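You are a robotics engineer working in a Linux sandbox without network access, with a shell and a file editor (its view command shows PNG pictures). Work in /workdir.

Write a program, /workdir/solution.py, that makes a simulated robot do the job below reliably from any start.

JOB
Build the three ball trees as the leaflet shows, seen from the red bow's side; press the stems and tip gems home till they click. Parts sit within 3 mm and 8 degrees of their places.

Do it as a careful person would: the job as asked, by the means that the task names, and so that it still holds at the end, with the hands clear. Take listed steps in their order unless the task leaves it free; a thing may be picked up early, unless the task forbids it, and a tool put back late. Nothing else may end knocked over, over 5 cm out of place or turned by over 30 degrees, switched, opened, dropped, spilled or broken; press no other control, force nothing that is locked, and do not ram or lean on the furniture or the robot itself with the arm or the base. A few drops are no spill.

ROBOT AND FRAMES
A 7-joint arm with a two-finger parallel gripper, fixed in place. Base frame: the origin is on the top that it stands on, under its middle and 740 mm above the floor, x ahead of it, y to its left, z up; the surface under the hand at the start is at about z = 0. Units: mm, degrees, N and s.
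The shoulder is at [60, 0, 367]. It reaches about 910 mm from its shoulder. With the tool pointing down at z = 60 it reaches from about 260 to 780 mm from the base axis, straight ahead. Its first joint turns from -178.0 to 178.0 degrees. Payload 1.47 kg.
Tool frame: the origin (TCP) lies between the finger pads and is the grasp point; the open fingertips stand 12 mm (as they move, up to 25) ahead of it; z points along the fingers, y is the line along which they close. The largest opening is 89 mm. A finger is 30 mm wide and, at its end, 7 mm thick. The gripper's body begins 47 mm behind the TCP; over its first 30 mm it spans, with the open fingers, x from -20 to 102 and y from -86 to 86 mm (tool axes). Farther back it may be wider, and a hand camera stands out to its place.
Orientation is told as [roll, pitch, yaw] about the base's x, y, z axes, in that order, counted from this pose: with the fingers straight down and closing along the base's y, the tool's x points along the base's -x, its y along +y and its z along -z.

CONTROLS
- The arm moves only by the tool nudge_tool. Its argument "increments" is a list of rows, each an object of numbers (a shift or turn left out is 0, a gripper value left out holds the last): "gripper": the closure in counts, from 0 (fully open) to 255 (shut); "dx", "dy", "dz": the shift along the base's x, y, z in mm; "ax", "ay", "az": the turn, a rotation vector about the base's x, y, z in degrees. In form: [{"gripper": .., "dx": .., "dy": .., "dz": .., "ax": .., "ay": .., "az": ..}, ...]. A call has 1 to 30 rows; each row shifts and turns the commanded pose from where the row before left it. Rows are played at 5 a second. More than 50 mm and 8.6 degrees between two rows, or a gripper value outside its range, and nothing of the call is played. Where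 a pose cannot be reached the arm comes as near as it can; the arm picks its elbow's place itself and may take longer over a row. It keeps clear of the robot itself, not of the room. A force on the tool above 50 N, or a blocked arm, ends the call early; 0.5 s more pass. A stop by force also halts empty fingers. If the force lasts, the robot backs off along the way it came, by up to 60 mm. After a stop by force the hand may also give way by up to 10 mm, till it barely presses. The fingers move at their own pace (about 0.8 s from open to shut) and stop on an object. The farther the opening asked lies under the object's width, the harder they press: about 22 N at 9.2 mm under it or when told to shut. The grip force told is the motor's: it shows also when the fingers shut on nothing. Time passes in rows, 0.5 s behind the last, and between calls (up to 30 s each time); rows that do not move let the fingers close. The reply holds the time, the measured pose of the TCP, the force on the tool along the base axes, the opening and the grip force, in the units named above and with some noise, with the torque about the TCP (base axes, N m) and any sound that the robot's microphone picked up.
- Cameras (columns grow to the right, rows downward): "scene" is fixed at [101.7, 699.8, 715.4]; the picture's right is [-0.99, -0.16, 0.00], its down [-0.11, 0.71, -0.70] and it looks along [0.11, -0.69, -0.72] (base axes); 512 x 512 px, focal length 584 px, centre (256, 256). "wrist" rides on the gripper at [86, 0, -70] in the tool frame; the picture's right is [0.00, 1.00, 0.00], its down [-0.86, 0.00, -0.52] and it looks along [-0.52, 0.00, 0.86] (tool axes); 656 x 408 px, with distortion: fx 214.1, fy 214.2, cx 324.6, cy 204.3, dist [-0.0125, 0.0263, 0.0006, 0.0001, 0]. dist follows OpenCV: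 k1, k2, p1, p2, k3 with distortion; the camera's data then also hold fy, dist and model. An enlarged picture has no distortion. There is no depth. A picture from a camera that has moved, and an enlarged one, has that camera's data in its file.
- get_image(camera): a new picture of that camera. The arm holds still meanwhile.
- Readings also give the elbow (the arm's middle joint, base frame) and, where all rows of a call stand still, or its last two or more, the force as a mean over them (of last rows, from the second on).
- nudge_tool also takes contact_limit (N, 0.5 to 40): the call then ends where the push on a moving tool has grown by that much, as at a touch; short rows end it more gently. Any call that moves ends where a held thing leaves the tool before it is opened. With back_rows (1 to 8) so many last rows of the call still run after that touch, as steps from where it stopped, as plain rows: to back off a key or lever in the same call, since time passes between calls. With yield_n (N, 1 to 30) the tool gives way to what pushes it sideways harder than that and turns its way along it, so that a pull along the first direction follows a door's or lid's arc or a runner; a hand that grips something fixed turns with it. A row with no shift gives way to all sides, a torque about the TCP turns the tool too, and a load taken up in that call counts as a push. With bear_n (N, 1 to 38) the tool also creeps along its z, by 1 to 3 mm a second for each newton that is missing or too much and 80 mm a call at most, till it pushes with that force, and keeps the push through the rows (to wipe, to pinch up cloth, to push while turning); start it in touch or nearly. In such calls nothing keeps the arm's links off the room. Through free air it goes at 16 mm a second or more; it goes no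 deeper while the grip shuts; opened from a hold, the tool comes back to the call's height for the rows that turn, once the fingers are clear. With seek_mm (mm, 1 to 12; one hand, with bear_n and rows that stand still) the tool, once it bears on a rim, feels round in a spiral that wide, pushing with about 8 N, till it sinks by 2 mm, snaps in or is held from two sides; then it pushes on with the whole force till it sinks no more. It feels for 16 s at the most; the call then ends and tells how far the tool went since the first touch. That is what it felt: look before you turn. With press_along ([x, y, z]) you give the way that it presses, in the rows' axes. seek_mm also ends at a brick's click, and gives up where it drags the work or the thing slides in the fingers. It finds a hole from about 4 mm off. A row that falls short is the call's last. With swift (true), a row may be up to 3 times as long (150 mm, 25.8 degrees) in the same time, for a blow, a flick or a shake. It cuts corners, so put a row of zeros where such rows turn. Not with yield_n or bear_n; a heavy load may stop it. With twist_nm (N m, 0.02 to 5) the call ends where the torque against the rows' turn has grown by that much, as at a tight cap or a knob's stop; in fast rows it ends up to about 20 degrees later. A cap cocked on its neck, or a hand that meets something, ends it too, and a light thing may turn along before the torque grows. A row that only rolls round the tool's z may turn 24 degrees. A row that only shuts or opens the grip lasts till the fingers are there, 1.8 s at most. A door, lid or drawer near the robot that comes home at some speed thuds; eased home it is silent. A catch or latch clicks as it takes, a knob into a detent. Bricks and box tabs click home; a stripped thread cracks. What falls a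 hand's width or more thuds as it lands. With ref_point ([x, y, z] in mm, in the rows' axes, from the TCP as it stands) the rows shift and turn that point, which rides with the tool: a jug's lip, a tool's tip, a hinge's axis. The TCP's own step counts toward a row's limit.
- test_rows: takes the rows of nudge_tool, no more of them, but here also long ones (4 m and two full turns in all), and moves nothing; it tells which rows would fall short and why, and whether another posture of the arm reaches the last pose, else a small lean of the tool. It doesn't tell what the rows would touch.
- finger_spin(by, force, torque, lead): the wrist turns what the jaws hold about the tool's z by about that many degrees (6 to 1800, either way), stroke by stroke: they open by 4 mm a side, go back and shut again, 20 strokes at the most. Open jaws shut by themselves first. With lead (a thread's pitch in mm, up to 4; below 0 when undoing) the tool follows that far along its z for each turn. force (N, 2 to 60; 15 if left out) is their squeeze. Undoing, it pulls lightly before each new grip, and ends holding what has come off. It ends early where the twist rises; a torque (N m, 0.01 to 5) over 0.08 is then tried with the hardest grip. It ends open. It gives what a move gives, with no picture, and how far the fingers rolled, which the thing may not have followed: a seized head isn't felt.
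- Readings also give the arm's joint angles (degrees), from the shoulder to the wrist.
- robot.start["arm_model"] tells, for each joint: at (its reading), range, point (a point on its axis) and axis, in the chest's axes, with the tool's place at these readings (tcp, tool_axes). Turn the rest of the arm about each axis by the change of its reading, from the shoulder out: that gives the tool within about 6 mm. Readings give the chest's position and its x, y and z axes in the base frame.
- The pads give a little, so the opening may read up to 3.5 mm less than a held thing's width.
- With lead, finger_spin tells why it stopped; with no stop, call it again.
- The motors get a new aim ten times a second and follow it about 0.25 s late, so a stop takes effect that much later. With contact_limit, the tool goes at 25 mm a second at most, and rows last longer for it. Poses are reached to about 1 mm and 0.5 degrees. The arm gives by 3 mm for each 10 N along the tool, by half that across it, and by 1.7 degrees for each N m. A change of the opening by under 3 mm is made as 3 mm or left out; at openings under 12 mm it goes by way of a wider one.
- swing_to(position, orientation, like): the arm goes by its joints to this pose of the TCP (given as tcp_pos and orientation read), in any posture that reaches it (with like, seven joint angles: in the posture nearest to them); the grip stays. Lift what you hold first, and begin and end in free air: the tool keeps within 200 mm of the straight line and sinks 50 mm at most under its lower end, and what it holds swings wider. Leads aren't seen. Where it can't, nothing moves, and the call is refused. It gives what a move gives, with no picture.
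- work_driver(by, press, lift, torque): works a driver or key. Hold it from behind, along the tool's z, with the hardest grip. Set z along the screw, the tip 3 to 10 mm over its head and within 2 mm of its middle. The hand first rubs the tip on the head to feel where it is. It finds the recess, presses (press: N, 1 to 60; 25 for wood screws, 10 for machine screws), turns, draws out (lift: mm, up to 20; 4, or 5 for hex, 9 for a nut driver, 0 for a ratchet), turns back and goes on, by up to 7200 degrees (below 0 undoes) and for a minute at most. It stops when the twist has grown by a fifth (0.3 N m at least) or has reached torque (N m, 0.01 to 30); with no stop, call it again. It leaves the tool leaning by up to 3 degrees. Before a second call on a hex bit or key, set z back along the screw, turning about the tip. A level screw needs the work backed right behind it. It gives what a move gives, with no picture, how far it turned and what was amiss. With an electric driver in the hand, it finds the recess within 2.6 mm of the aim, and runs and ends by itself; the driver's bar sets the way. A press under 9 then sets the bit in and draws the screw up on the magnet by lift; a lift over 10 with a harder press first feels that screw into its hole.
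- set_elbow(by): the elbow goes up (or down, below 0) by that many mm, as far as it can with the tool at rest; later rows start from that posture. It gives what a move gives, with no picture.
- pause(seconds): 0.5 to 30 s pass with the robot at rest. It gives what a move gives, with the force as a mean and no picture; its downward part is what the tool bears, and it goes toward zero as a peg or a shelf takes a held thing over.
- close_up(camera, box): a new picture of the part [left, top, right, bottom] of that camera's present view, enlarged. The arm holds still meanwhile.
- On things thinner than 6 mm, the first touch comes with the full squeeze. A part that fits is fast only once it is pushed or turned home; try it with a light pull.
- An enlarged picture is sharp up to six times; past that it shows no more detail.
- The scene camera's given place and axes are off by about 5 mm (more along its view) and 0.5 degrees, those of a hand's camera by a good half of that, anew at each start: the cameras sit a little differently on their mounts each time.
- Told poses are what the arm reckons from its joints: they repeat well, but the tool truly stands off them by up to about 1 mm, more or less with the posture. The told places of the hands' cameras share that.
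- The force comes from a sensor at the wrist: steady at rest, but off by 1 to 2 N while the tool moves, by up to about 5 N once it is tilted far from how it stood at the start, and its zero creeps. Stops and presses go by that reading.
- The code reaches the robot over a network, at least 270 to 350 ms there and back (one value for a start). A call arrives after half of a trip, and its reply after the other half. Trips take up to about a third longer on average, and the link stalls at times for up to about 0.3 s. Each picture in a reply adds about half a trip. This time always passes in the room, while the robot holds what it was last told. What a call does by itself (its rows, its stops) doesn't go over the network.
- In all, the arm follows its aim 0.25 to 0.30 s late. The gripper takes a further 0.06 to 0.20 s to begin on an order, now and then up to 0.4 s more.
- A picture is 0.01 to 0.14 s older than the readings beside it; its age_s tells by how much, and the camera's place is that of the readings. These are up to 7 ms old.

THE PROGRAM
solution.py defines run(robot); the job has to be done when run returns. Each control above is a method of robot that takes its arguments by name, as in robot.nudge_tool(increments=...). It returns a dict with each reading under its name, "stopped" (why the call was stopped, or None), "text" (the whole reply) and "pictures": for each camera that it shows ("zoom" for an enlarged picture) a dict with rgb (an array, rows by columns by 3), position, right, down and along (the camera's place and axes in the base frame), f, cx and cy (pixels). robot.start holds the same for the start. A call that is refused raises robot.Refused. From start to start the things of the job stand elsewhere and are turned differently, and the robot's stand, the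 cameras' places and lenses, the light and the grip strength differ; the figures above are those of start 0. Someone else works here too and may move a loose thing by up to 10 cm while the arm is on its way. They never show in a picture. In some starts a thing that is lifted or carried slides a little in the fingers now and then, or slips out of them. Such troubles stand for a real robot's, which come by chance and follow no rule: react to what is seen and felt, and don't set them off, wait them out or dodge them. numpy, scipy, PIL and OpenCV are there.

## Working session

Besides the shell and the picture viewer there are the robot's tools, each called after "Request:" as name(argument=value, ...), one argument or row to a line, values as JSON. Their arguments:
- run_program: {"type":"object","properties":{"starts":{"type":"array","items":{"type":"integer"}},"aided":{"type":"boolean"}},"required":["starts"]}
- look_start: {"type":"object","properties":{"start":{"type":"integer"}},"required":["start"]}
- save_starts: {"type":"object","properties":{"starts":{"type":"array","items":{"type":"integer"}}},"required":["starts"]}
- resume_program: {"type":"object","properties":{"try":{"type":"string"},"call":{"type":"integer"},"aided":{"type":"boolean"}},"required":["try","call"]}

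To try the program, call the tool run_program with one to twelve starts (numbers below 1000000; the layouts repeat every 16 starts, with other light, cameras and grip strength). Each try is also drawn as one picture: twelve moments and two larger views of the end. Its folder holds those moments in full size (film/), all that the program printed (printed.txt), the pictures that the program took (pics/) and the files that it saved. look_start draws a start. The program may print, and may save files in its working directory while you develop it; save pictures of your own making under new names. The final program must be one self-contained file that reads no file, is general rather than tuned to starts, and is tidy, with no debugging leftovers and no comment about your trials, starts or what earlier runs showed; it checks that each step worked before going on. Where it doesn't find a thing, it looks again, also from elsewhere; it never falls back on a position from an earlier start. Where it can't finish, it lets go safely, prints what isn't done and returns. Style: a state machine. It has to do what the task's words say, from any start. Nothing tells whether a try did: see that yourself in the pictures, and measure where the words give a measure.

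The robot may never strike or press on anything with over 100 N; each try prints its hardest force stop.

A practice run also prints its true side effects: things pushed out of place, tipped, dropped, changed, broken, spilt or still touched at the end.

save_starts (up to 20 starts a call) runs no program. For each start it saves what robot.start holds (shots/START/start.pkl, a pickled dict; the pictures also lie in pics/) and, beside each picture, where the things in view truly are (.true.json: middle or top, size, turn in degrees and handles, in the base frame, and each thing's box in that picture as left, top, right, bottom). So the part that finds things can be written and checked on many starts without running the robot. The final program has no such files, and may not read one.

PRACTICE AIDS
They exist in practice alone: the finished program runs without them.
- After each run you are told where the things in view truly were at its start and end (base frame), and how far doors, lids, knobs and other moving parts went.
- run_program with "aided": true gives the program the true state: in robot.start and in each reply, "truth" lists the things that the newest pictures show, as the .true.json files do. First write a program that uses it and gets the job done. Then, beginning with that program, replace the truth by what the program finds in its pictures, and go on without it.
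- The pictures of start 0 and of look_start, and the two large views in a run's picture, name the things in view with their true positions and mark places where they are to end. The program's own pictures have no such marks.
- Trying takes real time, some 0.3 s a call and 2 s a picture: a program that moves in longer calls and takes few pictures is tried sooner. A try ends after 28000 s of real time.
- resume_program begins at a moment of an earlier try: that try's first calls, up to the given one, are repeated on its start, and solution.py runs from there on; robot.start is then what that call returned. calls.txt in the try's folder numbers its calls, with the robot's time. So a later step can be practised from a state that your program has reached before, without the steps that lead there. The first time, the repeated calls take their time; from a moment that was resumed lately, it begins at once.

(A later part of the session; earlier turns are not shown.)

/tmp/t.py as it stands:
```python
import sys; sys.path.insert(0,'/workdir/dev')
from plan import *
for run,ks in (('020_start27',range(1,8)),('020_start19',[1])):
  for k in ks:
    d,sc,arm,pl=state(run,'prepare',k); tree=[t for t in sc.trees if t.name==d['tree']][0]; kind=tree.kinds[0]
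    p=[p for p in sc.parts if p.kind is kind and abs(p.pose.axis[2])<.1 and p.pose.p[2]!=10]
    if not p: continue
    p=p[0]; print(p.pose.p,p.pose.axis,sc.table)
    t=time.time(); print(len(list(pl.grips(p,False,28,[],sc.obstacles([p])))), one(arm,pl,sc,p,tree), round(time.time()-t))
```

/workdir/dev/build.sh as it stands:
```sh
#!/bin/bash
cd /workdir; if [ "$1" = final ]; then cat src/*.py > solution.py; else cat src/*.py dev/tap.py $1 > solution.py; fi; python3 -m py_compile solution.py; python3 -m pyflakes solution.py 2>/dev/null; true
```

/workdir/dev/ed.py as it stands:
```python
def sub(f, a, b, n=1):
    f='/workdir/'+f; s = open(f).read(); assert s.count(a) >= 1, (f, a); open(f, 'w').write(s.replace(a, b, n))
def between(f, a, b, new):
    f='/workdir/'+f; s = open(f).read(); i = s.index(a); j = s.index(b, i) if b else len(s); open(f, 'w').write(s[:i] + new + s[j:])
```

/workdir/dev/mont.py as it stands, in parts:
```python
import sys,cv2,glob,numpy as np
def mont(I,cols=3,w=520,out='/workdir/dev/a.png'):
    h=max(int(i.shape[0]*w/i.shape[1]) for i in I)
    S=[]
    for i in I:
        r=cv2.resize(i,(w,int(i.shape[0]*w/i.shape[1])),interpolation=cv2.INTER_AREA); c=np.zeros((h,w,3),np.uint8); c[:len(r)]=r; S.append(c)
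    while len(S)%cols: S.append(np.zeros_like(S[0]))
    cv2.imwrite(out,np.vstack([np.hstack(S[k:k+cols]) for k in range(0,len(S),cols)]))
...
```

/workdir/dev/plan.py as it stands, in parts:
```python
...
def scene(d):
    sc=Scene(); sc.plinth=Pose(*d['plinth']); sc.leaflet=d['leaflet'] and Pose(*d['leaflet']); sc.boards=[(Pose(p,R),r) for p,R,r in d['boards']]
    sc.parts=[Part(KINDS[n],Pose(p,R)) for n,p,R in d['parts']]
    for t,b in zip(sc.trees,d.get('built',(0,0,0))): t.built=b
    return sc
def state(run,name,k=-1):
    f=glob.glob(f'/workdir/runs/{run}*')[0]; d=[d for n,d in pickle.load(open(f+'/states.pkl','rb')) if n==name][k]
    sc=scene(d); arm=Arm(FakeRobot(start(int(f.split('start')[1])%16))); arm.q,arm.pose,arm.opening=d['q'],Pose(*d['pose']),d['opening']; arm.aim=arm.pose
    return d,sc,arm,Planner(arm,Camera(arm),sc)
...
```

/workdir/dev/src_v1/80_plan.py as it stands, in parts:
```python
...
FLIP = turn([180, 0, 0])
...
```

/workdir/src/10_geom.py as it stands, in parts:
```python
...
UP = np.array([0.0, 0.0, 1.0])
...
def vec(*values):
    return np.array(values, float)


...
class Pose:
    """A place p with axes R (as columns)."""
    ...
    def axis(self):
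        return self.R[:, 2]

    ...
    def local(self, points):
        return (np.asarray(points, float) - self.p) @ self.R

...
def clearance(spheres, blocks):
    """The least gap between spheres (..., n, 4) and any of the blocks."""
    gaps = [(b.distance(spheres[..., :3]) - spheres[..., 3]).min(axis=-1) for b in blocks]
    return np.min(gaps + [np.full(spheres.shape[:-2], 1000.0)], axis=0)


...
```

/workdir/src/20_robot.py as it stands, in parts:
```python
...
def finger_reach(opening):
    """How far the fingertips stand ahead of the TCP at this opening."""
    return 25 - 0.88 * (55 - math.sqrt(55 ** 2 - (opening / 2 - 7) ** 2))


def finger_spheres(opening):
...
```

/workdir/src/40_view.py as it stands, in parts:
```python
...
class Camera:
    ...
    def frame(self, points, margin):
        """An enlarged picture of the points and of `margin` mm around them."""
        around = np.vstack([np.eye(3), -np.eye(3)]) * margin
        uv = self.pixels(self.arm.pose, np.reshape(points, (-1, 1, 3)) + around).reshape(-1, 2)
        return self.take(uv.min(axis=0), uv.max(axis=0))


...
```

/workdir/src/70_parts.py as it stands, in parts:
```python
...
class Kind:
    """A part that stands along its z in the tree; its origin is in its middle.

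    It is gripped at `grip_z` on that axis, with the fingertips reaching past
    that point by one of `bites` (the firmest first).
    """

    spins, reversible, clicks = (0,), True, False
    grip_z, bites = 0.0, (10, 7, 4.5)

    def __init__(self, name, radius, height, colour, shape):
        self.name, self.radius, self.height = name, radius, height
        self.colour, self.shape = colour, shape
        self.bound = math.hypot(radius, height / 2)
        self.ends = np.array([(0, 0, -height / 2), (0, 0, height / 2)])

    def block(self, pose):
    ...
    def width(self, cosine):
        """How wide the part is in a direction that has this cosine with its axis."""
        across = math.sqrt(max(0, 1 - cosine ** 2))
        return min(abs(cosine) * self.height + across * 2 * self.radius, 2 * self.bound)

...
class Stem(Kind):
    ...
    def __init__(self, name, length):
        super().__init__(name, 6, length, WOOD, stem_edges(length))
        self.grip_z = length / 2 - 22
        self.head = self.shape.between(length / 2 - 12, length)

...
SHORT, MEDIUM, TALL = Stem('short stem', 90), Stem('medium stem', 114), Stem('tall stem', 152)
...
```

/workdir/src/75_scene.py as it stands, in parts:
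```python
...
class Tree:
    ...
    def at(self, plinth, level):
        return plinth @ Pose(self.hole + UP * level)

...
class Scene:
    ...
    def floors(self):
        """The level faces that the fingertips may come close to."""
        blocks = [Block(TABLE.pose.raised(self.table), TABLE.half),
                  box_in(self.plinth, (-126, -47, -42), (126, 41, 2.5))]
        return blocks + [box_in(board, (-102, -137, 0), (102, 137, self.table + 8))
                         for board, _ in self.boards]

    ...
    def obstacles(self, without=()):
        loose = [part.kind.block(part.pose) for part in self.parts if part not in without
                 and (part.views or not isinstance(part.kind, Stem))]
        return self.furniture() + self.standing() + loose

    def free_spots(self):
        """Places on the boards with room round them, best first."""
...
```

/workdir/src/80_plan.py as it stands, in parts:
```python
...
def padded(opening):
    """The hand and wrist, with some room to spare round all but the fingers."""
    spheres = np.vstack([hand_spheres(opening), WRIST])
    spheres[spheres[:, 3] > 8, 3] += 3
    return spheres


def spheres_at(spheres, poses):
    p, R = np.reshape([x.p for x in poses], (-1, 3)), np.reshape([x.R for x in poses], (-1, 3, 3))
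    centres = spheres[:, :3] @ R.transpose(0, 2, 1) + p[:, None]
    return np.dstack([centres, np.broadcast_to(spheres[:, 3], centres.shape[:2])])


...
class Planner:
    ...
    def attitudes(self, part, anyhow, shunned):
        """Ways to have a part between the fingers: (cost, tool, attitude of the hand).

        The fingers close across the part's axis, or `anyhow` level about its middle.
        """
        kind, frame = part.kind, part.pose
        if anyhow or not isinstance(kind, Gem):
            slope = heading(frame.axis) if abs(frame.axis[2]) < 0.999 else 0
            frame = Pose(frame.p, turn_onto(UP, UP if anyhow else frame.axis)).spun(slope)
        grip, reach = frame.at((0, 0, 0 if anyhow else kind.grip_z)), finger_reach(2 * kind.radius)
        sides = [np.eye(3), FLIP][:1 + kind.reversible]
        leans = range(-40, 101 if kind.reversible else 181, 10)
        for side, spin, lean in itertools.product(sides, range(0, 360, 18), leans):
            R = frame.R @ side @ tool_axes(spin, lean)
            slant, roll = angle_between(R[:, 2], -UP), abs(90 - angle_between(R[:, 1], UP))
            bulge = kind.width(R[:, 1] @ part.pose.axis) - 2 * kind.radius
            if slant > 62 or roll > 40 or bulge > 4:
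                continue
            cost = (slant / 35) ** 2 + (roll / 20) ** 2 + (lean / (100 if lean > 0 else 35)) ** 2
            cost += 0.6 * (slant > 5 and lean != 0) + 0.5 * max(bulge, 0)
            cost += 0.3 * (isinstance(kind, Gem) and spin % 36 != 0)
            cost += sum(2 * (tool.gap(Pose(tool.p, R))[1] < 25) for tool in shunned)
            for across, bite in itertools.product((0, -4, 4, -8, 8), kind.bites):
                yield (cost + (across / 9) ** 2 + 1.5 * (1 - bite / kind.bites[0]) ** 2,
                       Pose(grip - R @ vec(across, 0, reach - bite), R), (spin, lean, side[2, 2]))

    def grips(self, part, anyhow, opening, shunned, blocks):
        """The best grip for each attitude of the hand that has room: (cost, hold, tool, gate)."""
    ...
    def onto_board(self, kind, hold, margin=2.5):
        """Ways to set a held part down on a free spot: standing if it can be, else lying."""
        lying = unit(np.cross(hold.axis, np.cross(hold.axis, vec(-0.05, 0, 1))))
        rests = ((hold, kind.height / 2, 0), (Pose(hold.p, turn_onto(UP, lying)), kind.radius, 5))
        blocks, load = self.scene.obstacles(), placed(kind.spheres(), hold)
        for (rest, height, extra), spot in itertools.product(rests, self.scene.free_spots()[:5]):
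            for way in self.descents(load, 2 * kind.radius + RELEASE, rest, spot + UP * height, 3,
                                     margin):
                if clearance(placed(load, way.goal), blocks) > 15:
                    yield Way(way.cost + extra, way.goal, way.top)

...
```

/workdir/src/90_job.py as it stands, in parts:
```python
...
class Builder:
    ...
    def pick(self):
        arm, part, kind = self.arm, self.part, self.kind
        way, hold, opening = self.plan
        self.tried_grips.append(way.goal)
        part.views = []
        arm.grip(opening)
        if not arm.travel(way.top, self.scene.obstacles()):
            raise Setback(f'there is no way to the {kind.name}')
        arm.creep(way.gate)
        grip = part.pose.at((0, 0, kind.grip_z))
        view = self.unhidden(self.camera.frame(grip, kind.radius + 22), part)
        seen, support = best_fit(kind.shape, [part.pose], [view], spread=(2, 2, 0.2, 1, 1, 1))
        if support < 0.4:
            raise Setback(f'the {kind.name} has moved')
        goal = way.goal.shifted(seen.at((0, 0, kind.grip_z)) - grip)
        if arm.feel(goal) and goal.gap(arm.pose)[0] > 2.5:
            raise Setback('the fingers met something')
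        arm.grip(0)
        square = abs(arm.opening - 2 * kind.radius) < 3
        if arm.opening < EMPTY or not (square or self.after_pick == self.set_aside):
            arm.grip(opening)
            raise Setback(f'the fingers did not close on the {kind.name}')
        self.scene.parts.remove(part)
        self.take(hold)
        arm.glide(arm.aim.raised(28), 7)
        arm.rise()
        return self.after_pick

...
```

```bash
cd /workdir && cat > /tmp/e.py <<'EOF'
import sys; sys.path.insert(0,'/workdir/dev')
from ed import *
sub('src/80_plan.py','''        blocks, load = self.scene.obstacles(), placed''','''        if abs(hold.axis[1]) > 0.1:
            rests = [(Pose(hold.p, FLIP), kind.width(hold.axis[2]) / 2, 0)]
        blocks, load = self.scene.obstacles(), placed''')
sub('src/80_plan.py','"""Ways to set a held part down on a free spot: standing if it can be, else lying."""','''"""Ways to set a held part down on a free spot: standing if it can be, else lying.

        A part that isn't square between the pads is set down as it comes.
        """''')
EOF
python3 /tmp/e.py; cd dev; python3 plan.py 15 | grep -o 'spa/38[^ ]*'; cat > /tmp/t2.py <<'EOF'
import sys; sys.path.insert(0,'/workdir/dev')
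from plan import *
d,sc,arm,pl=state('020_start27','prepare',5); kind=TALL
p=[p for p in sc.parts if p.kind is kind and abs(p.pose.axis[2])<.1 and p.pose.p[2]!=10][0]
print(p.pose.p, sc.leaflet.local(p.pose.p), sc.plinth.local(p.pose.p))
G=list(pl.grips(p,True,28,[],sc.obstacles([p]))); print(len(G), len(sc.free_spots()))
for c,h,t,g in G[:4]: print(c,h.p,h.axis,len(list(pl.onto_board(kind,h))))
A=list(pl.attitudes(p,True,[])); hand=np.vstack([padded(28),finger_spheres(12)]); S=spheres_at(hand,[t for _,t,_ in A]); fl=clearance(S,sc.floors()); B=sc.obstacles([p]); R=np.array([clearance(S,[b]) for b in B])
for k in np.argsort(-fl)[:6]: print(A[k][2],fl[k].round(1),R[:,k].min().round(1),R[:,k].argmin())
EOF
python3 /tmp/t2.py
```

```text
spa/38:3.7,s0,l-24>ASIDE38:1.0,s2,l40
[ 492.96 -106.96    6.34] [-42.36 -43.74   6.34] [159.19 -37.38 -37.13]
0 5
(180, 60, np.float64(1.0)) -2.8 -57.9 0
(180, -10, np.float64(1.0)) -2.9 12.1 11
(0, 10, np.float64(1.0)) -2.9 12.1 11
(180, -40, np.float64(1.0)) -3.0 18.7 0
(0, 40, np.float64(1.0)) -3.0 18.7 0
(180, -30, np.float64(1.0)) -3.1 14.8 11
```

```bash
cd /workdir && cat > /tmp/e.py <<'EOF'
import sys; sys.path.insert(0,'/workdir/dev')
from ed import *
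sub('src/80_plan.py','''        grip, reach = frame.at((0, 0, 0 if anyhow else kind.grip_z)), finger_reach(2 * kind.radius)
''','''        grips = part.pose.at([(0, 0, z) for z in (kind.handles if anyhow else [kind.grip_z])])
        reach = finger_reach(2 * kind.radius)
''')
sub('src/80_plan.py','for across, bite in itertools.product((0','for grip, across, bite in itertools.product(grips, (0')
sub('src/80_plan.py','or `anyhow` level about its middle','or `anyhow` level, on any of its handles')
sub('src/70_parts.py','grip_z, bites = 0.0, (10, 7, 4.5)','grip_z, bites, handles = 0.0, (10, 7, 4.5), (0,)')
sub('src/70_parts.py','''        self.grip_z = length / 2 - 22
''','''        self.grip_z, self.handles = length / 2 - 22, (0, 15 - length / 2, length / 2 - 22)
''')
sub('src/70_parts.py','that point by one of `bites` (the firmest first).','that point by one of `bites` (the firmest first). To be moved out of a tight\n    spot, it may be gripped at any of `handles` on the axis.')
sub('src/90_job.py','''        grip = part.pose.at((0, 0, kind.grip_z))
''','''        held = vec(0, 0, np.clip(hold.local(UP * 18)[2], *kind.ends[:, 2]))
        grip = part.pose.at(held)
''')
sub('src/90_job.py','seen.at((0, 0, kind.grip_z)) - grip','seen.at(held) - grip')
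EOF
python3 /tmp/e.py; cd dev; python3 /tmp/t.py | grep -v '^\['; cd ..; dev/build.sh
```

```text
1 sho/90:7.0,s0,l90+ 1
3 sho/90:4.0,s0,l90+ 1
0 tal/90:10.4,s0,l-90+>ASIDE90:5.6,s0,l-90>ASIDE90:5.6,s0,l-90>ASIDE90:5.6,s0,l-90>ASIDE90 LOOP 48
0 tal/90:9.7,s0,l-90+>ASIDE90:5.6,s0,l-90>ASIDE90:5.6,s0,l-90>ASIDE90:5.6,s0,l-90>ASIDE90 LOOP 46
0 tal/90:6.2,s0,l-90+>ASIDE90:5.6,s0,l-90>ASIDE90:5.6,s0,l-90>ASIDE90:5.6,s0,l-90>ASIDE90 LOOP 46
3 sho/89:5.4,s1,l90+ 1
```

Request:
run_program(
  starts=[7,8,9,10,12,13,14],
)

```text
start 7: the program ran to its end; ended at 959 s after 476 calls; force stops 0; side effects: none; picture: runs/021_start7/film.png
truly, at the start (base frame, mm): tree plinth middle [316.0, 68.0, 23.0], turned -87.0 degrees; trunk sleeve middle [100.0, 564.0, 12.0], turned 28.0 degrees; drilled white ball middle [426.0, -315.0, 27.0], turned 13.0 degrees; trunk sleeve middle [275.0, 484.0, 20.0], turned 167.0 degrees; drilled silver ball middle [236.0, -227.0, 32.0], turned -65.0 degrees; spacer bead middle [207.0, -164.0, 15.0], turned 170.0 degrees; trunk sleeve middle [264.0, 361.0, 12.0], turned 5.0 degrees; drilled silver ball middle [352.0, -94.0, 26.0], turned 176.0 degrees; spacer bead middle [317.0, -338.0, 11.0], turned 71.0 degrees; short stem middle [233.0, 435.0, 53.0], turned -90.0 degrees; tip gem middle [126.0, 470.0, 13.0], turned -75.0 degrees; tall stem middle [318.0, 435.0, 84.0], turned -90.0 degrees; tip gem middle [253.0, 566.0, 21.0], turned -2.0 degrees; medium stem middle [403.0, 435.0, 65.0], turned -90.0 degrees; tip gem middle [428.0, 574.0, 21.0], turned -5.0 degrees; leaflet middle [573.0, 173.0, 133.0], turned -91.0 degrees
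truly, at the end (base frame, mm): tree plinth middle [316.0, 68.0, 23.0], turned -87.0 degrees; trunk sleeve middle [320.0, 68.0, 54.0], turned -39.0 degrees; drilled white ball middle [316.0, 149.0, 85.0], turned -135.0 degrees; trunk sleeve middle [315.0, 150.0, 54.0], turned 128.0 degrees; drilled silver ball middle [320.0, 69.0, 90.0], turned 18.0 degrees; spacer bead middle [323.0, -14.0, 121.0], turned -154.0 degrees; drilled white ball middle [319.0, 68.0, 146.0], turned 71.0 degrees; trunk sleeve middle [323.0, -13.0, 54.0], turned 90.0 degrees; drilled silver ball middle [322.0, -14.0, 90.0], turned 64.0 degrees; spacer bead middle [320.0, 68.0, 121.0], turned 62.0 degrees; tip gem middle [316.0, 150.0, 117.0], turned -131.0 degrees; tall stem middle [319.0, 68.0, 98.0], turned -129.0 degrees; tip gem middle [319.0, 68.0, 179.0], turned -75.0 degrees; tip gem middle [323.0, -14.0, 142.0], turned -179.0 degrees; ball board middle [318.0, -230.0, 18.0], turned -90.0 degrees; leaflet middle [573.0, 173.0, 133.0], turned -91.0 degrees
pick: the white ball has moved
> recover 82
inspect: no white ball is to be made out where one was seen
> recover 84
> search 84
 [4, 6, 5] real 836 cpu 65

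start 8: the program ran to its end; ended at 896 s after 469 calls; force stops 0; side effects: none; picture: runs/021_start8/film.png
truly, at the start (base frame, mm): tree plinth middle [253.0, 165.0, 23.0], turned -97.0 degrees; trunk sleeve middle [12.0, 456.0, 12.0], turned 19.0 degrees; drilled white ball middle [247.0, -72.0, 19.0], turned 92.0 degrees; trunk sleeve middle [287.0, 522.0, 20.0], turned 88.0 degrees; drilled silver ball middle [183.0, -203.0, 32.0], turned -54.0 degrees; spacer bead middle [365.0, -249.0, 15.0], turned -173.0 degrees; drilled white ball middle [333.0, -53.0, 19.0], turned 82.0 degrees; trunk sleeve middle [326.0, 445.0, 20.0], turned 97.0 degrees; drilled silver ball middle [262.0, -281.0, 32.0], turned 34.0 degrees; spacer bead middle [326.0, -207.0, 15.0], turned 128.0 degrees; short stem middle [183.0, 485.0, 53.0], turned -90.0 degrees; tip gem middle [145.0, 606.0, 21.0], turned 88.0 degrees; tall stem middle [268.0, 485.0, 84.0], turned -90.0 degrees; tip gem middle [307.0, 582.0, 21.0], turned -10.0 degrees; medium stem middle [353.0, 485.0, 65.0], turned -90.0 degrees; tip gem middle [372.0, 626.0, 21.0], turned -73.0 degrees
truly, at the end (base frame, mm): tree plinth middle [254.0, 165.0, 23.0], turned -97.0 degrees; trunk sleeve middle [256.0, 164.0, 54.0], turned -31.0 degrees; drilled white ball middle [266.0, 245.0, 85.0], turned 140.0 degrees; trunk sleeve middle [247.0, 82.0, 54.0], turned 28.0 degrees; drilled silver ball middle [248.0, 83.0, 90.0], turned 1.0 degrees; spacer bead middle [256.0, 164.0, 121.0], turned -127.0 degrees; drilled white ball middle [257.0, 164.0, 146.0], turned 146.0 degrees; trunk sleeve middle [265.0, 246.0, 54.0], turned 56.0 degrees; drilled silver ball middle [256.0, 164.0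, 90.0], turned 144.0 degrees; spacer bead middle [247.0, 83.0, 121.0], turned 176.0 degrees; tip gem middle [266.0, 246.0, 117.0], turned 66.0 degrees; tip gem middle [257.0, 164.0, 179.0], turned -45.0 degrees; tip gem middle [247.0, 83.0, 142.0], turned 156.0 degrees; leaflet middle [491.0, 198.0, 133.0], turned -90.0 degrees; ball board middle [268.0, -225.0, 18.0], turned -85.0 degrees
 [4, 6, 5] real 856 cpu 75

start 9: the program ran to its end; ended at 910 s after 484 calls; force stops 0; side effects: none; picture: runs/021_start9/film.png
truly, at the start (base frame, mm): tree plinth middle [278.0, 131.0, 23.0], turned 119.0 degrees; trunk sleeve middle [107.0, 449.0, 12.0], turned -91.0 degrees; drilled white ball middle [247.0, -225.0, 27.0], turned 86.0 degrees; trunk sleeve middle [159.0, 589.0, 20.0], turned -45.0 degrees; drilled silver ball middle [179.0, -198.0, 32.0], turned -83.0 degrees; spacer bead middle [250.0, -160.0, 15.0], turned 91.0 degrees; drilled white ball middle [167.0, -308.0, 27.0], turned 5.0 degrees; trunk sleeve middle [214.0, 400.0, 20.0], turned -63.0 degrees; drilled silver ball middle [298.0, -333.0, 32.0], turned -71.0 degrees; spacer bead middle [324.0, -241.0, 15.0], turned -4.0 degrees; short stem middle [183.0, 435.0, 53.0], turned -90.0 degrees; tip gem middle [120.0, 506.0, 14.0], turned 97.0 degrees; tall stem middle [268.0, 435.0, 84.0], turned -90.0 degrees; tip gem middle [200.0, 543.0, 21.0], turned -5.0 degrees; medium stem middle [353.0, 435.0, 65.0], turned -90.0 degrees; tip gem middle [274.0, 580.0, 21.0], turned -173.0 degrees
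truly, at the end (base frame, mm): tree plinth middle [278.0, 131.0, 23.0], turned 119.0 degrees; trunk sleeve middle [276.0, 129.0, 54.0], turned -131.0 degrees; drilled white ball middle [315.0, 57.0, 85.0], turned -170.0 degrees; trunk sleeve middle [314.0, 57.0, 54.0], turned -104.0 degrees; drilled silver ball middle [276.0, 130.0, 90.0], turned -4.0 degrees; spacer bead middle [236.0, 201.0, 121.0], turned -169.0 degrees; drilled white ball middle [275.0, 130.0, 146.0], turned 143.0 degrees; trunk sleeve middle [236.0, 201.0, 54.0], turned 76.0 degrees; drilled silver ball middle [235.0, 201.0, 90.0], turned 29.0 degrees; spacer bead middle [275.0, 129.0, 121.0], turned 19.0 degrees; tip gem middle [315.0, 57.0, 117.0], turned -73.0 degrees; tall stem middle [275.0, 129.0, 98.0], turned -114.0 degrees; tip gem middle [275.0, 129.0, 179.0], turned -133.0 degrees; tip gem middle [236.0, 201.0, 142.0], turned 170.0 degrees; stem board middle [268.0, 490.0, 18.0], turned -90.0 degrees; leaflet middle [509.0, 141.0, 133.0], turned -92.0 degrees
> find_plinth 41
pick: the spacer bead has moved
> recover 70
inspect: no spacer bead is to be made out where one was seen
> recover 72
> search 72
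 [4, 6, 5] real 829 cpu 72

start 10: the program ran to its end; ended at 907 s after 461 calls; force stops 0; side effects: none; picture: runs/021_start10/film.png
truly, at the start (base frame, mm): tree plinth middle [247.0, 175.0, 23.0], turned 116.0 degrees; trunk sleeve middle [49.0, 457.0, 12.0], turned -69.0 degrees; drilled white ball middle [284.0, -193.0, 27.0], turned 87.0 degrees; trunk sleeve middle [260.0, 556.0, 20.0], turned -21.0 degrees; drilled silver ball middle [238.0, -91.0, 32.0], turned 82.0 degrees; spacer bead middle [351.0, -120.0, 15.0], turned -170.0 degrees; drilled white ball middle [297.0, -261.0, 27.0], turned 13.0 degrees; trunk sleeve middle [211.0, 411.0, 12.0], turned -4.0 degrees; drilled silver ball middle [379.0, -435.0, 26.0], turned 103.0 degrees; spacer bead middle [409.0, -86.0, 15.0], turned 42.0 degrees; short stem middle [233.0, 485.0, 53.0], turned -90.0 degrees; tip gem middle [161.0, 552.0, 13.0], turned -10.0 degrees; tall stem middle [318.0, 485.0, 84.0], turned -90.0 degrees; tip gem middle [384.0, 542.0, 21.0], turned -23.0 degrees; medium stem middle [403.0, 485.0, 65.0], turned -90.0 degrees; tip gem middle [256.0, 626.0, 21.0], turned -65.0 degrees
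truly, at the end (base frame, mm): tree plinth middle [246.0, 175.0, 23.0], turned 116.0 degrees; trunk sleeve middle [244.0, 173.0, 54.0], turned -121.0 degrees; drilled white ball middle [279.0, 100.0, 85.0], turned 139.0 degrees; trunk sleeve middle [279.0, 100.0, 54.0], turned -98.0 degrees; drilled silver ball middle [243.0, 173.0, 90.0], turned -169.0 degrees; spacer bead middle [207.0, 247.0, 121.0], turned -108.0 degrees; drilled white ball middle [244.0, 173.0, 146.0], turned 105.0 degrees; trunk sleeve middle [207.0, 247.0, 54.0], turned 87.0 degrees; drilled silver ball middle [208.0, 247.0, 90.0], turned -120.0 degrees; spacer bead middle [243.0, 173.0, 121.0], turned 104.0 degrees; tip gem middle [280.0, 100.0, 117.0], turned 14.0 degrees; tip gem middle [244.0, 173.0, 179.0], turned -44.0 degrees; tip gem middle [207.0, 247.0, 142.0], turned -62.0 degrees; leaflet middle [581.0, 128.0, 133.0], turned -91.0 degrees; stem board middle [318.0, 540.0, 18.0], turned -90.0 degrees; ball board middle [316.0, -183.0, 18.0], turned -91.0 degrees
 [4, 6, 5] real 943 cpu 64

start 12: the program ran to its end; ended at 1180 s after 613 calls; force stops 0; side effects: none; picture: runs/021_start12/film.png
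truly, at the start (base frame, mm): tree plinth middle [314.0, 77.0, 23.0], turned -50.0 degrees; trunk sleeve middle [101.0, 411.0, 12.0], turned -6.0 degrees; drilled white ball middle [313.0, -236.0, 27.0], turned 71.0 degrees; trunk sleeve middle [269.0, 387.0, 20.0], turned 72.0 degrees; drilled silver ball middle [208.0, -243.0, 32.0], turned 0.0 degrees; spacer bead middle [383.0, -306.0, 15.0], turned 112.0 degrees; trunk sleeve middle [263.0, 446.0, 20.0], turned -178.0 degrees; drilled silver ball middle [320.0, -377.0, 32.0], turned -147.0 degrees; spacer bead middle [396.0, -385.0, 15.0], turned 26.0 degrees; short stem middle [233.0, 335.0, 53.0], turned -90.0 degrees; tip gem middle [169.0, 340.0, 13.0], turned 55.0 degrees; tall stem middle [318.0, 335.0, 84.0], turned -90.0 degrees; tip gem middle [375.0, 400.0, 21.0], turned -125.0 degrees; medium stem middle [403.0, 335.0, 65.0], turned -90.0 degrees; tip gem middle [403.0, 458.0, 21.0], turned -90.0 degrees; stem board middle [318.0, 390.0, 18.0], turned -90.0 degrees
truly, at the end (base frame, mm): tree plinth middle [313.0, 76.0, 23.0], turned -49.0 degrees; trunk sleeve middle [369.0, 17.0, 54.0], turned -141.0 degrees; drilled white ball middle [260.0, 140.0, 85.0], turned -169.0 degrees; trunk sleeve middle [260.0, 139.0, 54.0], turned 10.0 degrees; drilled silver ball middle [369.0, 17.0, 90.0], turned 75.0 degrees; spacer bead middle [315.0, 78.0, 121.0], turned 163.0 degrees; drilled white ball middle [315.0, 78.0, 146.0], turned -16.0 degrees; trunk sleeve middle [315.0, 78.0, 54.0], turned 142.0 degrees; drilled silver ball middle [315.0, 79.0, 90.0], turned -77.0 degrees; spacer bead middle [369.0, 17.0, 121.0], turned 82.0 degrees; tip gem middle [261.0, 140.0, 117.0], turned 83.0 degrees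; tip gem middle [315.0, 78.0, 179.0], turned 105.0 degrees; tip gem middle [369.0, 17.0, 142.0], turned -123.0 degrees; leaflet middle [561.0, 25.0, 133.0], turned -96.0 degrees; stem board middle [318.0, 389.0, 18.0], turned -90.0 degrees
lower: the short stem did not go on
> recover 23
lower: the short stem did not go on
> recover 26
lower: the short stem did not go on
> recover 28
> set_aside 28
pick: the fingers did not close on the trunk sleeve
> recover 47
inspect: no trunk sleeve is to be made out where one was seen
> recover 49
> search 49
inspect: no trunk sleeve is to be made out where one was seen
> recover 66
 [4, 6, 5] real 1005 cpu 83

start 13: the program ran to its end; ended at 874 s after 463 calls; force stops 0; side effects: none; picture: runs/021_start13/film.png
truly, at the start (base frame, mm): tree plinth middle [296.0, 137.0, 23.0], turned 91.0 degrees; trunk sleeve middle [217.0, 572.0, 20.0], turned 4.0 degrees; drilled white ball middle [309.0, -86.0, 27.0], turned 38.0 degrees; trunk sleeve middle [396.0, 442.0, 20.0], turned -136.0 degrees; drilled silver ball middle [222.0, -276.0, 32.0], turned 83.0 degrees; spacer bead middle [313.0, -288.0, 11.0], turned -149.0 degrees; drilled white ball middle [426.0, -269.0, 27.0], turned -34.0 degrees; trunk sleeve middle [178.0, 424.0, 12.0], turned -52.0 degrees; drilled silver ball middle [318.0, -205.0, 32.0], turned -90.0 degrees; spacer bead middle [399.0, -171.0, 15.0], turned 151.0 degrees; short stem middle [233.0, 485.0, 53.0], turned -90.0 degrees; tip gem middle [44.0, 473.0, 13.0], turned 86.0 degrees; tall stem middle [318.0, 485.0, 84.0], turned -90.0 degrees; tip gem middle [319.0, 527.0, 21.0], turned 113.0 degrees; medium stem middle [403.0, 485.0, 65.0], turned -90.0 degrees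; tip gem middle [365.0, 514.0, 21.0], turned -19.0 degrees
truly, at the end (base frame, mm): tree plinth middle [297.0, 137.0, 23.0], turned 91.0 degrees; trunk sleeve middle [295.0, 54.0, 54.0], turned -65.0 degrees; drilled white ball middle [293.0, 137.0, 146.0], turned 122.0 degrees; trunk sleeve middle [292.0, 218.0, 54.0], turned -178.0 degrees; drilled silver ball middle [292.0, 218.0, 90.0], turned -158.0 degrees; spacer bead middle [292.0, 219.0, 121.0], turned -9.0 degrees; drilled white ball middle [295.0, 55.0, 85.0], turned 146.0 degrees; trunk sleeve middle [294.0, 137.0, 54.0], turned -62.0 degrees; drilled silver ball middle [294.0, 138.0, 90.0], turned 45.0 degrees; spacer bead middle [294.0, 137.0, 121.0], turned -164.0 degrees; tip gem middle [296.0, 55.0, 117.0], turned -39.0 degrees; tip gem middle [294.0, 137.0, 179.0], turned 51.0 degrees; tip gem middle [292.0, 219.0, 142.0], turned -58.0 degrees; leaflet middle [568.0, 154.0, 133.0], turned -86.0 degrees; ball board middle [318.0, -180.0, 18.0], turned -90.0 degrees
 [4, 6, 5] real 826 cpu 66

start 14: the program ran to its end; ended at 918 s after 478 calls; force stops 0; side effects: none; picture: runs/021_start14/film.png
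truly, at the start (base frame, mm): tree plinth middle [312.0, 149.0, 23.0], turned 128.0 degrees; trunk sleeve middle [74.0, 553.0, 12.0], turned -13.0 degrees; drilled white ball middle [412.0, -258.0, 27.0], turned 28.0 degrees; trunk sleeve middle [408.0, 619.0, 12.0], turned -177.0 degrees; drilled silver ball middle [238.0, -163.0, 32.0], turned -88.0 degrees; spacer bead middle [344.0, -259.0, 15.0], turned -25.0 degrees; drilled white ball middle [197.0, -286.0, 27.0], turned -60.0 degrees; trunk sleeve middle [347.0, 604.0, 16.0], turned -84.0 degrees; drilled silver ball middle [303.0, -420.0, 24.0], turned -123.0 degrees; spacer bead middle [379.0, -139.0, 15.0], turned 176.0 degrees; short stem middle [233.0, 435.0, 53.0], turned -90.0 degrees; tip gem middle [204.0, 532.0, 21.0], turned 141.0 degrees; tall stem middle [318.0, 435.0, 84.0], turned -90.0 degrees; tip gem middle [244.0, 393.0, 21.0], turned 96.0 degrees; medium stem middle [403.0, 435.0, 65.0], turned -90.0 degrees; tip gem middle [368.0, 512.0, 21.0], turned 121.0 degrees
truly, at the end (base frame, mm): tree plinth middle [312.0, 149.0, 23.0], turned 128.0 degrees; trunk sleeve middle [359.0, 82.0, 54.0], turned -84.0 degrees; drilled white ball middle [309.0, 148.0, 146.0], turned 79.0 degrees; trunk sleeve middle [310.0, 148.0, 54.0], turned 117.0 degrees; drilled silver ball middle [309.0, 148.0, 90.0], turned -40.0 degrees; spacer bead middle [309.0, 147.0, 121.0], turned 44.0 degrees; drilled white ball middle [359.0, 83.0, 85.0], turned 11.0 degrees; trunk sleeve middle [259.0, 212.0, 54.0], turned 109.0 degrees; drilled silver ball middle [260.0, 212.0, 90.0], turned -6.0 degrees; spacer bead middle [260.0, 212.0, 121.0], turned -119.0 degrees; short stem middle [360.0, 82.0, 67.0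], turned -147.0 degrees; tip gem middle [360.0, 82.0, 117.0], turned 74.0 degrees; tall stem middle [309.0, 147.0, 98.0], turned -111.0 degrees; tip gem middle [309.0, 147.0, 179.0], turned 50.0 degrees; tip gem middle [259.0, 212.0, 142.0], turned 103.0 degrees; stem board middle [318.0, 490.0, 18.0], turned -90.0 degrees
> find_plinth 41
 [4, 6, 5] real 863 cpu 58
```

```bash
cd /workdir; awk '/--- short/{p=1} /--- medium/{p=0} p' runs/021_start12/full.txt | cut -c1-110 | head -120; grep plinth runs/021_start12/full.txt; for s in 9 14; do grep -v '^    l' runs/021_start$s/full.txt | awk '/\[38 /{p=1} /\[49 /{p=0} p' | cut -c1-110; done
```

```text
--- short stem left 68
  plan (1.4, array([ 7.87,  0.  , 24.6 ]), -20, 'slant', 20, 28)
    [19 pick]
  fit pick [ 0.82 -0.12  0.01] 0.74
  way True (0.1, 0.0)
    [20 hover]
  hold [2.94 0.9  0.03] [ 0.47  7.77 -0.21] 0.66 12.0
  fit hover [-0.67  0.32 -0.  ] 0.92
  way True (0.0, 0.0)
    [21 hover]
  hold [-0.31  0.2  -0.22] [ 0.49  1.01 -0.27] 0.62 12.0
  fit hover [-0.83  0.21 -0.  ] 0.93
    [22 aim]
  hold [-0.7   0.29  0.28] [ 0.11 -0.49 -0.06] 0.59 12.0
  sight True [-81.17   0.51  -0.  ]
    low [] -6.1 [-0.4  0.   0.1] False False
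    low [] -4.2 [-0.3  0.2  0. ] False False
    low ['feel'] 0.7 [-0.4  0.2  0.4] True False
    low ['rub'] 0.7 [-0.5 -0.2  3.4] False False
    low ['feel'] 0.7 [-0.6 -0.2  0.9] True False
    low ['rub'] 0.7 [-0.8  0.3  3.6] False False
    low ['feel'] 0.7 [-0.4  0.   1.2] True False
    low ['rub'] 0.7 [-1.   0.3  3.9] False False
    low ['feel'] 0.6 [-0.4  0.2  0.2] True False
    low ['rub'] 0.7 [ 0.4 -1.2  4.3] False False
    low ['feel'] 0.8 [-1.  -0.4  1.6] True False
    low ['rub'] 0.8 [ 0.6 -1.2  3.9] False False
    low ['feel'] 0.7 [-1.  -0.8  1.5] True False
    low ['rub'] 0.8 [-0.7 -1.5  4.6] False False
    low ['feel'] 0.8 [-1.  -0.3  1.2] True False
lower: the short stem did not go on
> recover 23
  way True (0.0, 0.0)
    [23 hover]
  hold [-3.42  0.18  1.52] [-0.61 -9.68  0.26] 0.64 11.6
  fit hover [-0.27 -0.32 -0.  ] 0.9
  way True (0.2, 0.0)
    [24 hover]
  hold [ 0.11 -0.3  -0.18] [-0.11  0.2   0.04] 0.64 11.6
  fit hover [-0.54  0.69 -0.  ] 0.92
    [25 aim]
  hold [-0.28  0.04  0.26] [ 0.02 -0.53 -0.01] 0.77 11.6
  sight True [-81.4    0.56   0.  ]
    low [] -6.0 [-0.6 -0.1  0. ] False False
    low [] -4.3 [-0.3 -0.2 -0.1] False False
    low ['feel'] 1.1 [-0.4 -0.2  0.8] True False
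    low ['rub'] 1.1 [-0.6 -0.1  3.5] False False
    low ['feel'] 1.1 [-0.4 -0.5  0.8] True False
    low ['rub'] 1.1 [-0.7  0.1  3.4] False False
    low ['feel'] 1.1 [-0.1 -0.1  0.6] True False
    low ['rub'] 1.2 [-0.9  0.1  4. ] False False
    low ['feel'] 1.5 [-0.2  0.  -0.2] True False
    low ['rub'] 2.3 [-0.5 -0.9  0.4] False False
    low ['feel'] 2.8 [-0.2 -0.3  0. ] True False
    low ['rub'] 3.8 [-0.5 -0.5  0. ] False False
    low ['feel'] 12.1 [-0.4 -0.5  0. ] True False
    low ['rub'] 12.3 [-1.6 -0.7  3.7] False False
    low ['feel'] 12.3 [-0.7 -0.3  0.6] True False
lower: the short stem did not go on
> recover 26
  way True (0.2, 0.0)
    [26 hover]
  hold [-0.56  0.27 -0.04] [-0.08 -1.28  0.02] 0.62 11.6
  fit hover [-0.98  0.11 -0.  ] 0.92
    [27 aim]
  hold [-0.1  -0.28  0.29] [ 0.04 -0.33 -0.02] 0.8 11.6
  sight True [-81.34  -0.07  -0.  ]
    low [] -5.9 [-0.3 -0.1 -0.2] False False
    low [] -3.8 [-0.1 -0.2 -0.1] False False
    low ['feel'] 1.3 [-0.1 -0.2  0.1] True False
    low ['rub'] 1.3 [-0.8 -0.6  3.7] False False
    low ['feel'] 1.3 [-0.3 -0.1  0.3] True False
    low ['rub'] 1.3 [-0.9 -0.1  3.5] False False
    low ['feel'] 1.6 [-0.4  0.   0. ] True False
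    low ['rub'] 2.5 [-0.4 -1.3  0.7] False False
    low ['feel'] 2.8 [-0.3 -0.3  0. ] True False
    low ['rub'] 3.6 [-0.2 -0.3 -0.1] False False
    low ['feel'] 11.5 [-0.3 -0.4  0.2] True False
    low ['rub'] 11.6 [-1.6 -0.4  3.7] False False
    low ['feel'] 11.6 [-0.7 -0.2  0.3] True False
    low ['rub'] 11.7 [-1.7 -0.8  3.6] False False
    low ['feel'] 11.8 [-0.9 -0.6  0.2] True False
lower: the short stem did not go on
> recover 28
> set_aside 28
  way True (0.0, 0.0)
--- short stem left 244
    [28 inspect]
    [29 inspect]
  fit guesses [ 12.53 -19.29   2.25] 0.74
  located [ 234.64 -399.56   54.91] 0.0 0.76 0.76
  plan (1.4, array([ 7.87, -0.  , 24.6 ]), -20, 'slant', 20, 28)
    [30 pick]
  fit pick [-0.23  0.34  0.01] 0.83
  way True (0.1, 0.0)
    [31 hover]
  hold [0.19 1.05 0.1 ] [-0.06 -1.59  0.03] 0.59 12.0
  fit hover [-2.01 -0.2  -0.  ] 0.91
    [32 aim]
  hold [-0.6   0.77  0.13] [ 0.52 -0.52 -0.17] 0.68 12.0
  sight True [-81.74  -2.52  -0.  ]
    low [] -5.9 [-0.5 -0.1 -0.5] False False
    low [] -4.8 [-0.3 -0.2 -0.3] False False
    low ['feel'] 17.9 [-0.5 -0.4  0.7] True False
    low ['push'] 18.1 [-1.4 -1.2  6.1] False False
    low ['push'] 18.1 [-1.7 -0.7  9. ] False False
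    low ['push'] 18.2 [-2.3 -0.9 12.3] False False
    low ['push'] 19.3 [-0.9 -2.3 14.9] False True
    low ['push'] 19.3 [ 2.4 -0.5  1.6] False True
    [33 check]
  fit bears [-0.82  0.12  0.3 ] 0.61
  plinth [316.05  78.87  43.31] -49.5 [-0.74  0.93 -0.68]
    [38 inspect]
  located [107.41 448.88  13.61] 90.0 0.86 0.35
  plan (2.9, array([ 0. ,  0. , 17.8]), 80, 'slant', 10, 40)
    [39 pick]
  fit pick [ 0.32 -0.09  0.04] 0.94
  way True (1.3, 9.0)
    [40 hover]
  hold [ 0.8  -0.55  1.06] [ 0.01 -0.1   0.05] 0.82 23.5
  fit hover [ 1.18 -1.06 -0.  ] 0.3
> find_plinth 41
    [41 find_plinth]
    [42 find_plinth]
    [43 find_plinth]
  fit find_plinth [-0.1  -0.04  0.  ] 0.71
  plinth [275.12 129.51  43.11] 119.0 [-0.67  1.68 -2.15]
    [44 find_plinth]
    [45 find_plinth]
  plinth [275.23 129.39  43.11] 118.8 [-0.67  1.68 -2.15]
  way True (1.3, 9.0)
    [46 hover]
  hold [-0.16  0.05  0.51] [-0.01 -0.04 -0.06] 0.84 23.5
    [47 aim]
  hold [ 0.26  0.33 -0.67] [-0.01  0.36 -0.03] 0.95 23.5
  fit sight [ 0.27  0.49 -0.  ] 0.68
  sight True [ 0.3  -0.47  0.  ]
    [48 check]
  fit bears [ 0.35 -1.26  0.58] 0.79
--- trunk sleeve right 355
    [38 inspect]
  located [407.44 620.12  12.55] 90.0 0.74 0.43
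  plan (3.2, array([ 0. ,  0. , 17.8]), 80, 'slant', 10, 40)
    [39 pick]
  fit pick [-0.22  0.04  0.01] 0.81
  way True (2.0, 9.0)
    [40 hover]
  hold [1.08 0.28 1.49] [-0.01 -1.1  -0.08] 0.79 23.5
  fit hover [-0.37  0.02 -0.  ] 0.23
> find_plinth 41
    [41 find_plinth]
    [42 find_plinth]
    [43 find_plinth]
  fit find_plinth [0.03 0.   0.  ] 0.76
  plinth [308.66 147.82  42.93] 127.7 [ 1.51 -3.05 -9.12]
    [44 find_plinth]
    [45 find_plinth]
  plinth [308.78 147.59  42.93] 127.7 [ 1.51 -3.05 -9.12]
  way True (2.2, 15.0)
    [46 hover]
  hold [-0.42  0.5   0.01] [-0.01 -0.36 -0.1 ] 0.79 23.5
    [47 aim]
  hold [ 0.71 -0.1  -0.99] [ 0.02  0.64 -0.01] 0.95 23.5
  fit sight [ 0.08 -0.24 -0.  ] 0.68
  sight True [-0.24  0.08  0.  ]
    [48 check]
  fit bears [-0.02  0.71  0.06] 0.79
--- trunk sleeve right 367
```

```bash
cd /workdir && wc -l src/* && ls runs | tail -20
```

```text
    14 src/00_head.py
   145 src/10_geom.py
   145 src/20_robot.py
   188 src/30_arm.py
   109 src/40_view.py
   278 src/50_shapes.py
   176 src/60_survey.py
   255 src/70_parts.py
   225 src/75_scene.py
   256 src/80_plan.py
   488 src/90_job.py
  2279 total
016_start0
016_start1
016_start2
017_start15
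017_start4
017_start5
017_start6
018_start19
018_start27
019_start19
019_start27
020_start19
020_start27
021_start10
021_start12
021_start13
021_start14
021_start7
021_start8
021_start9
```

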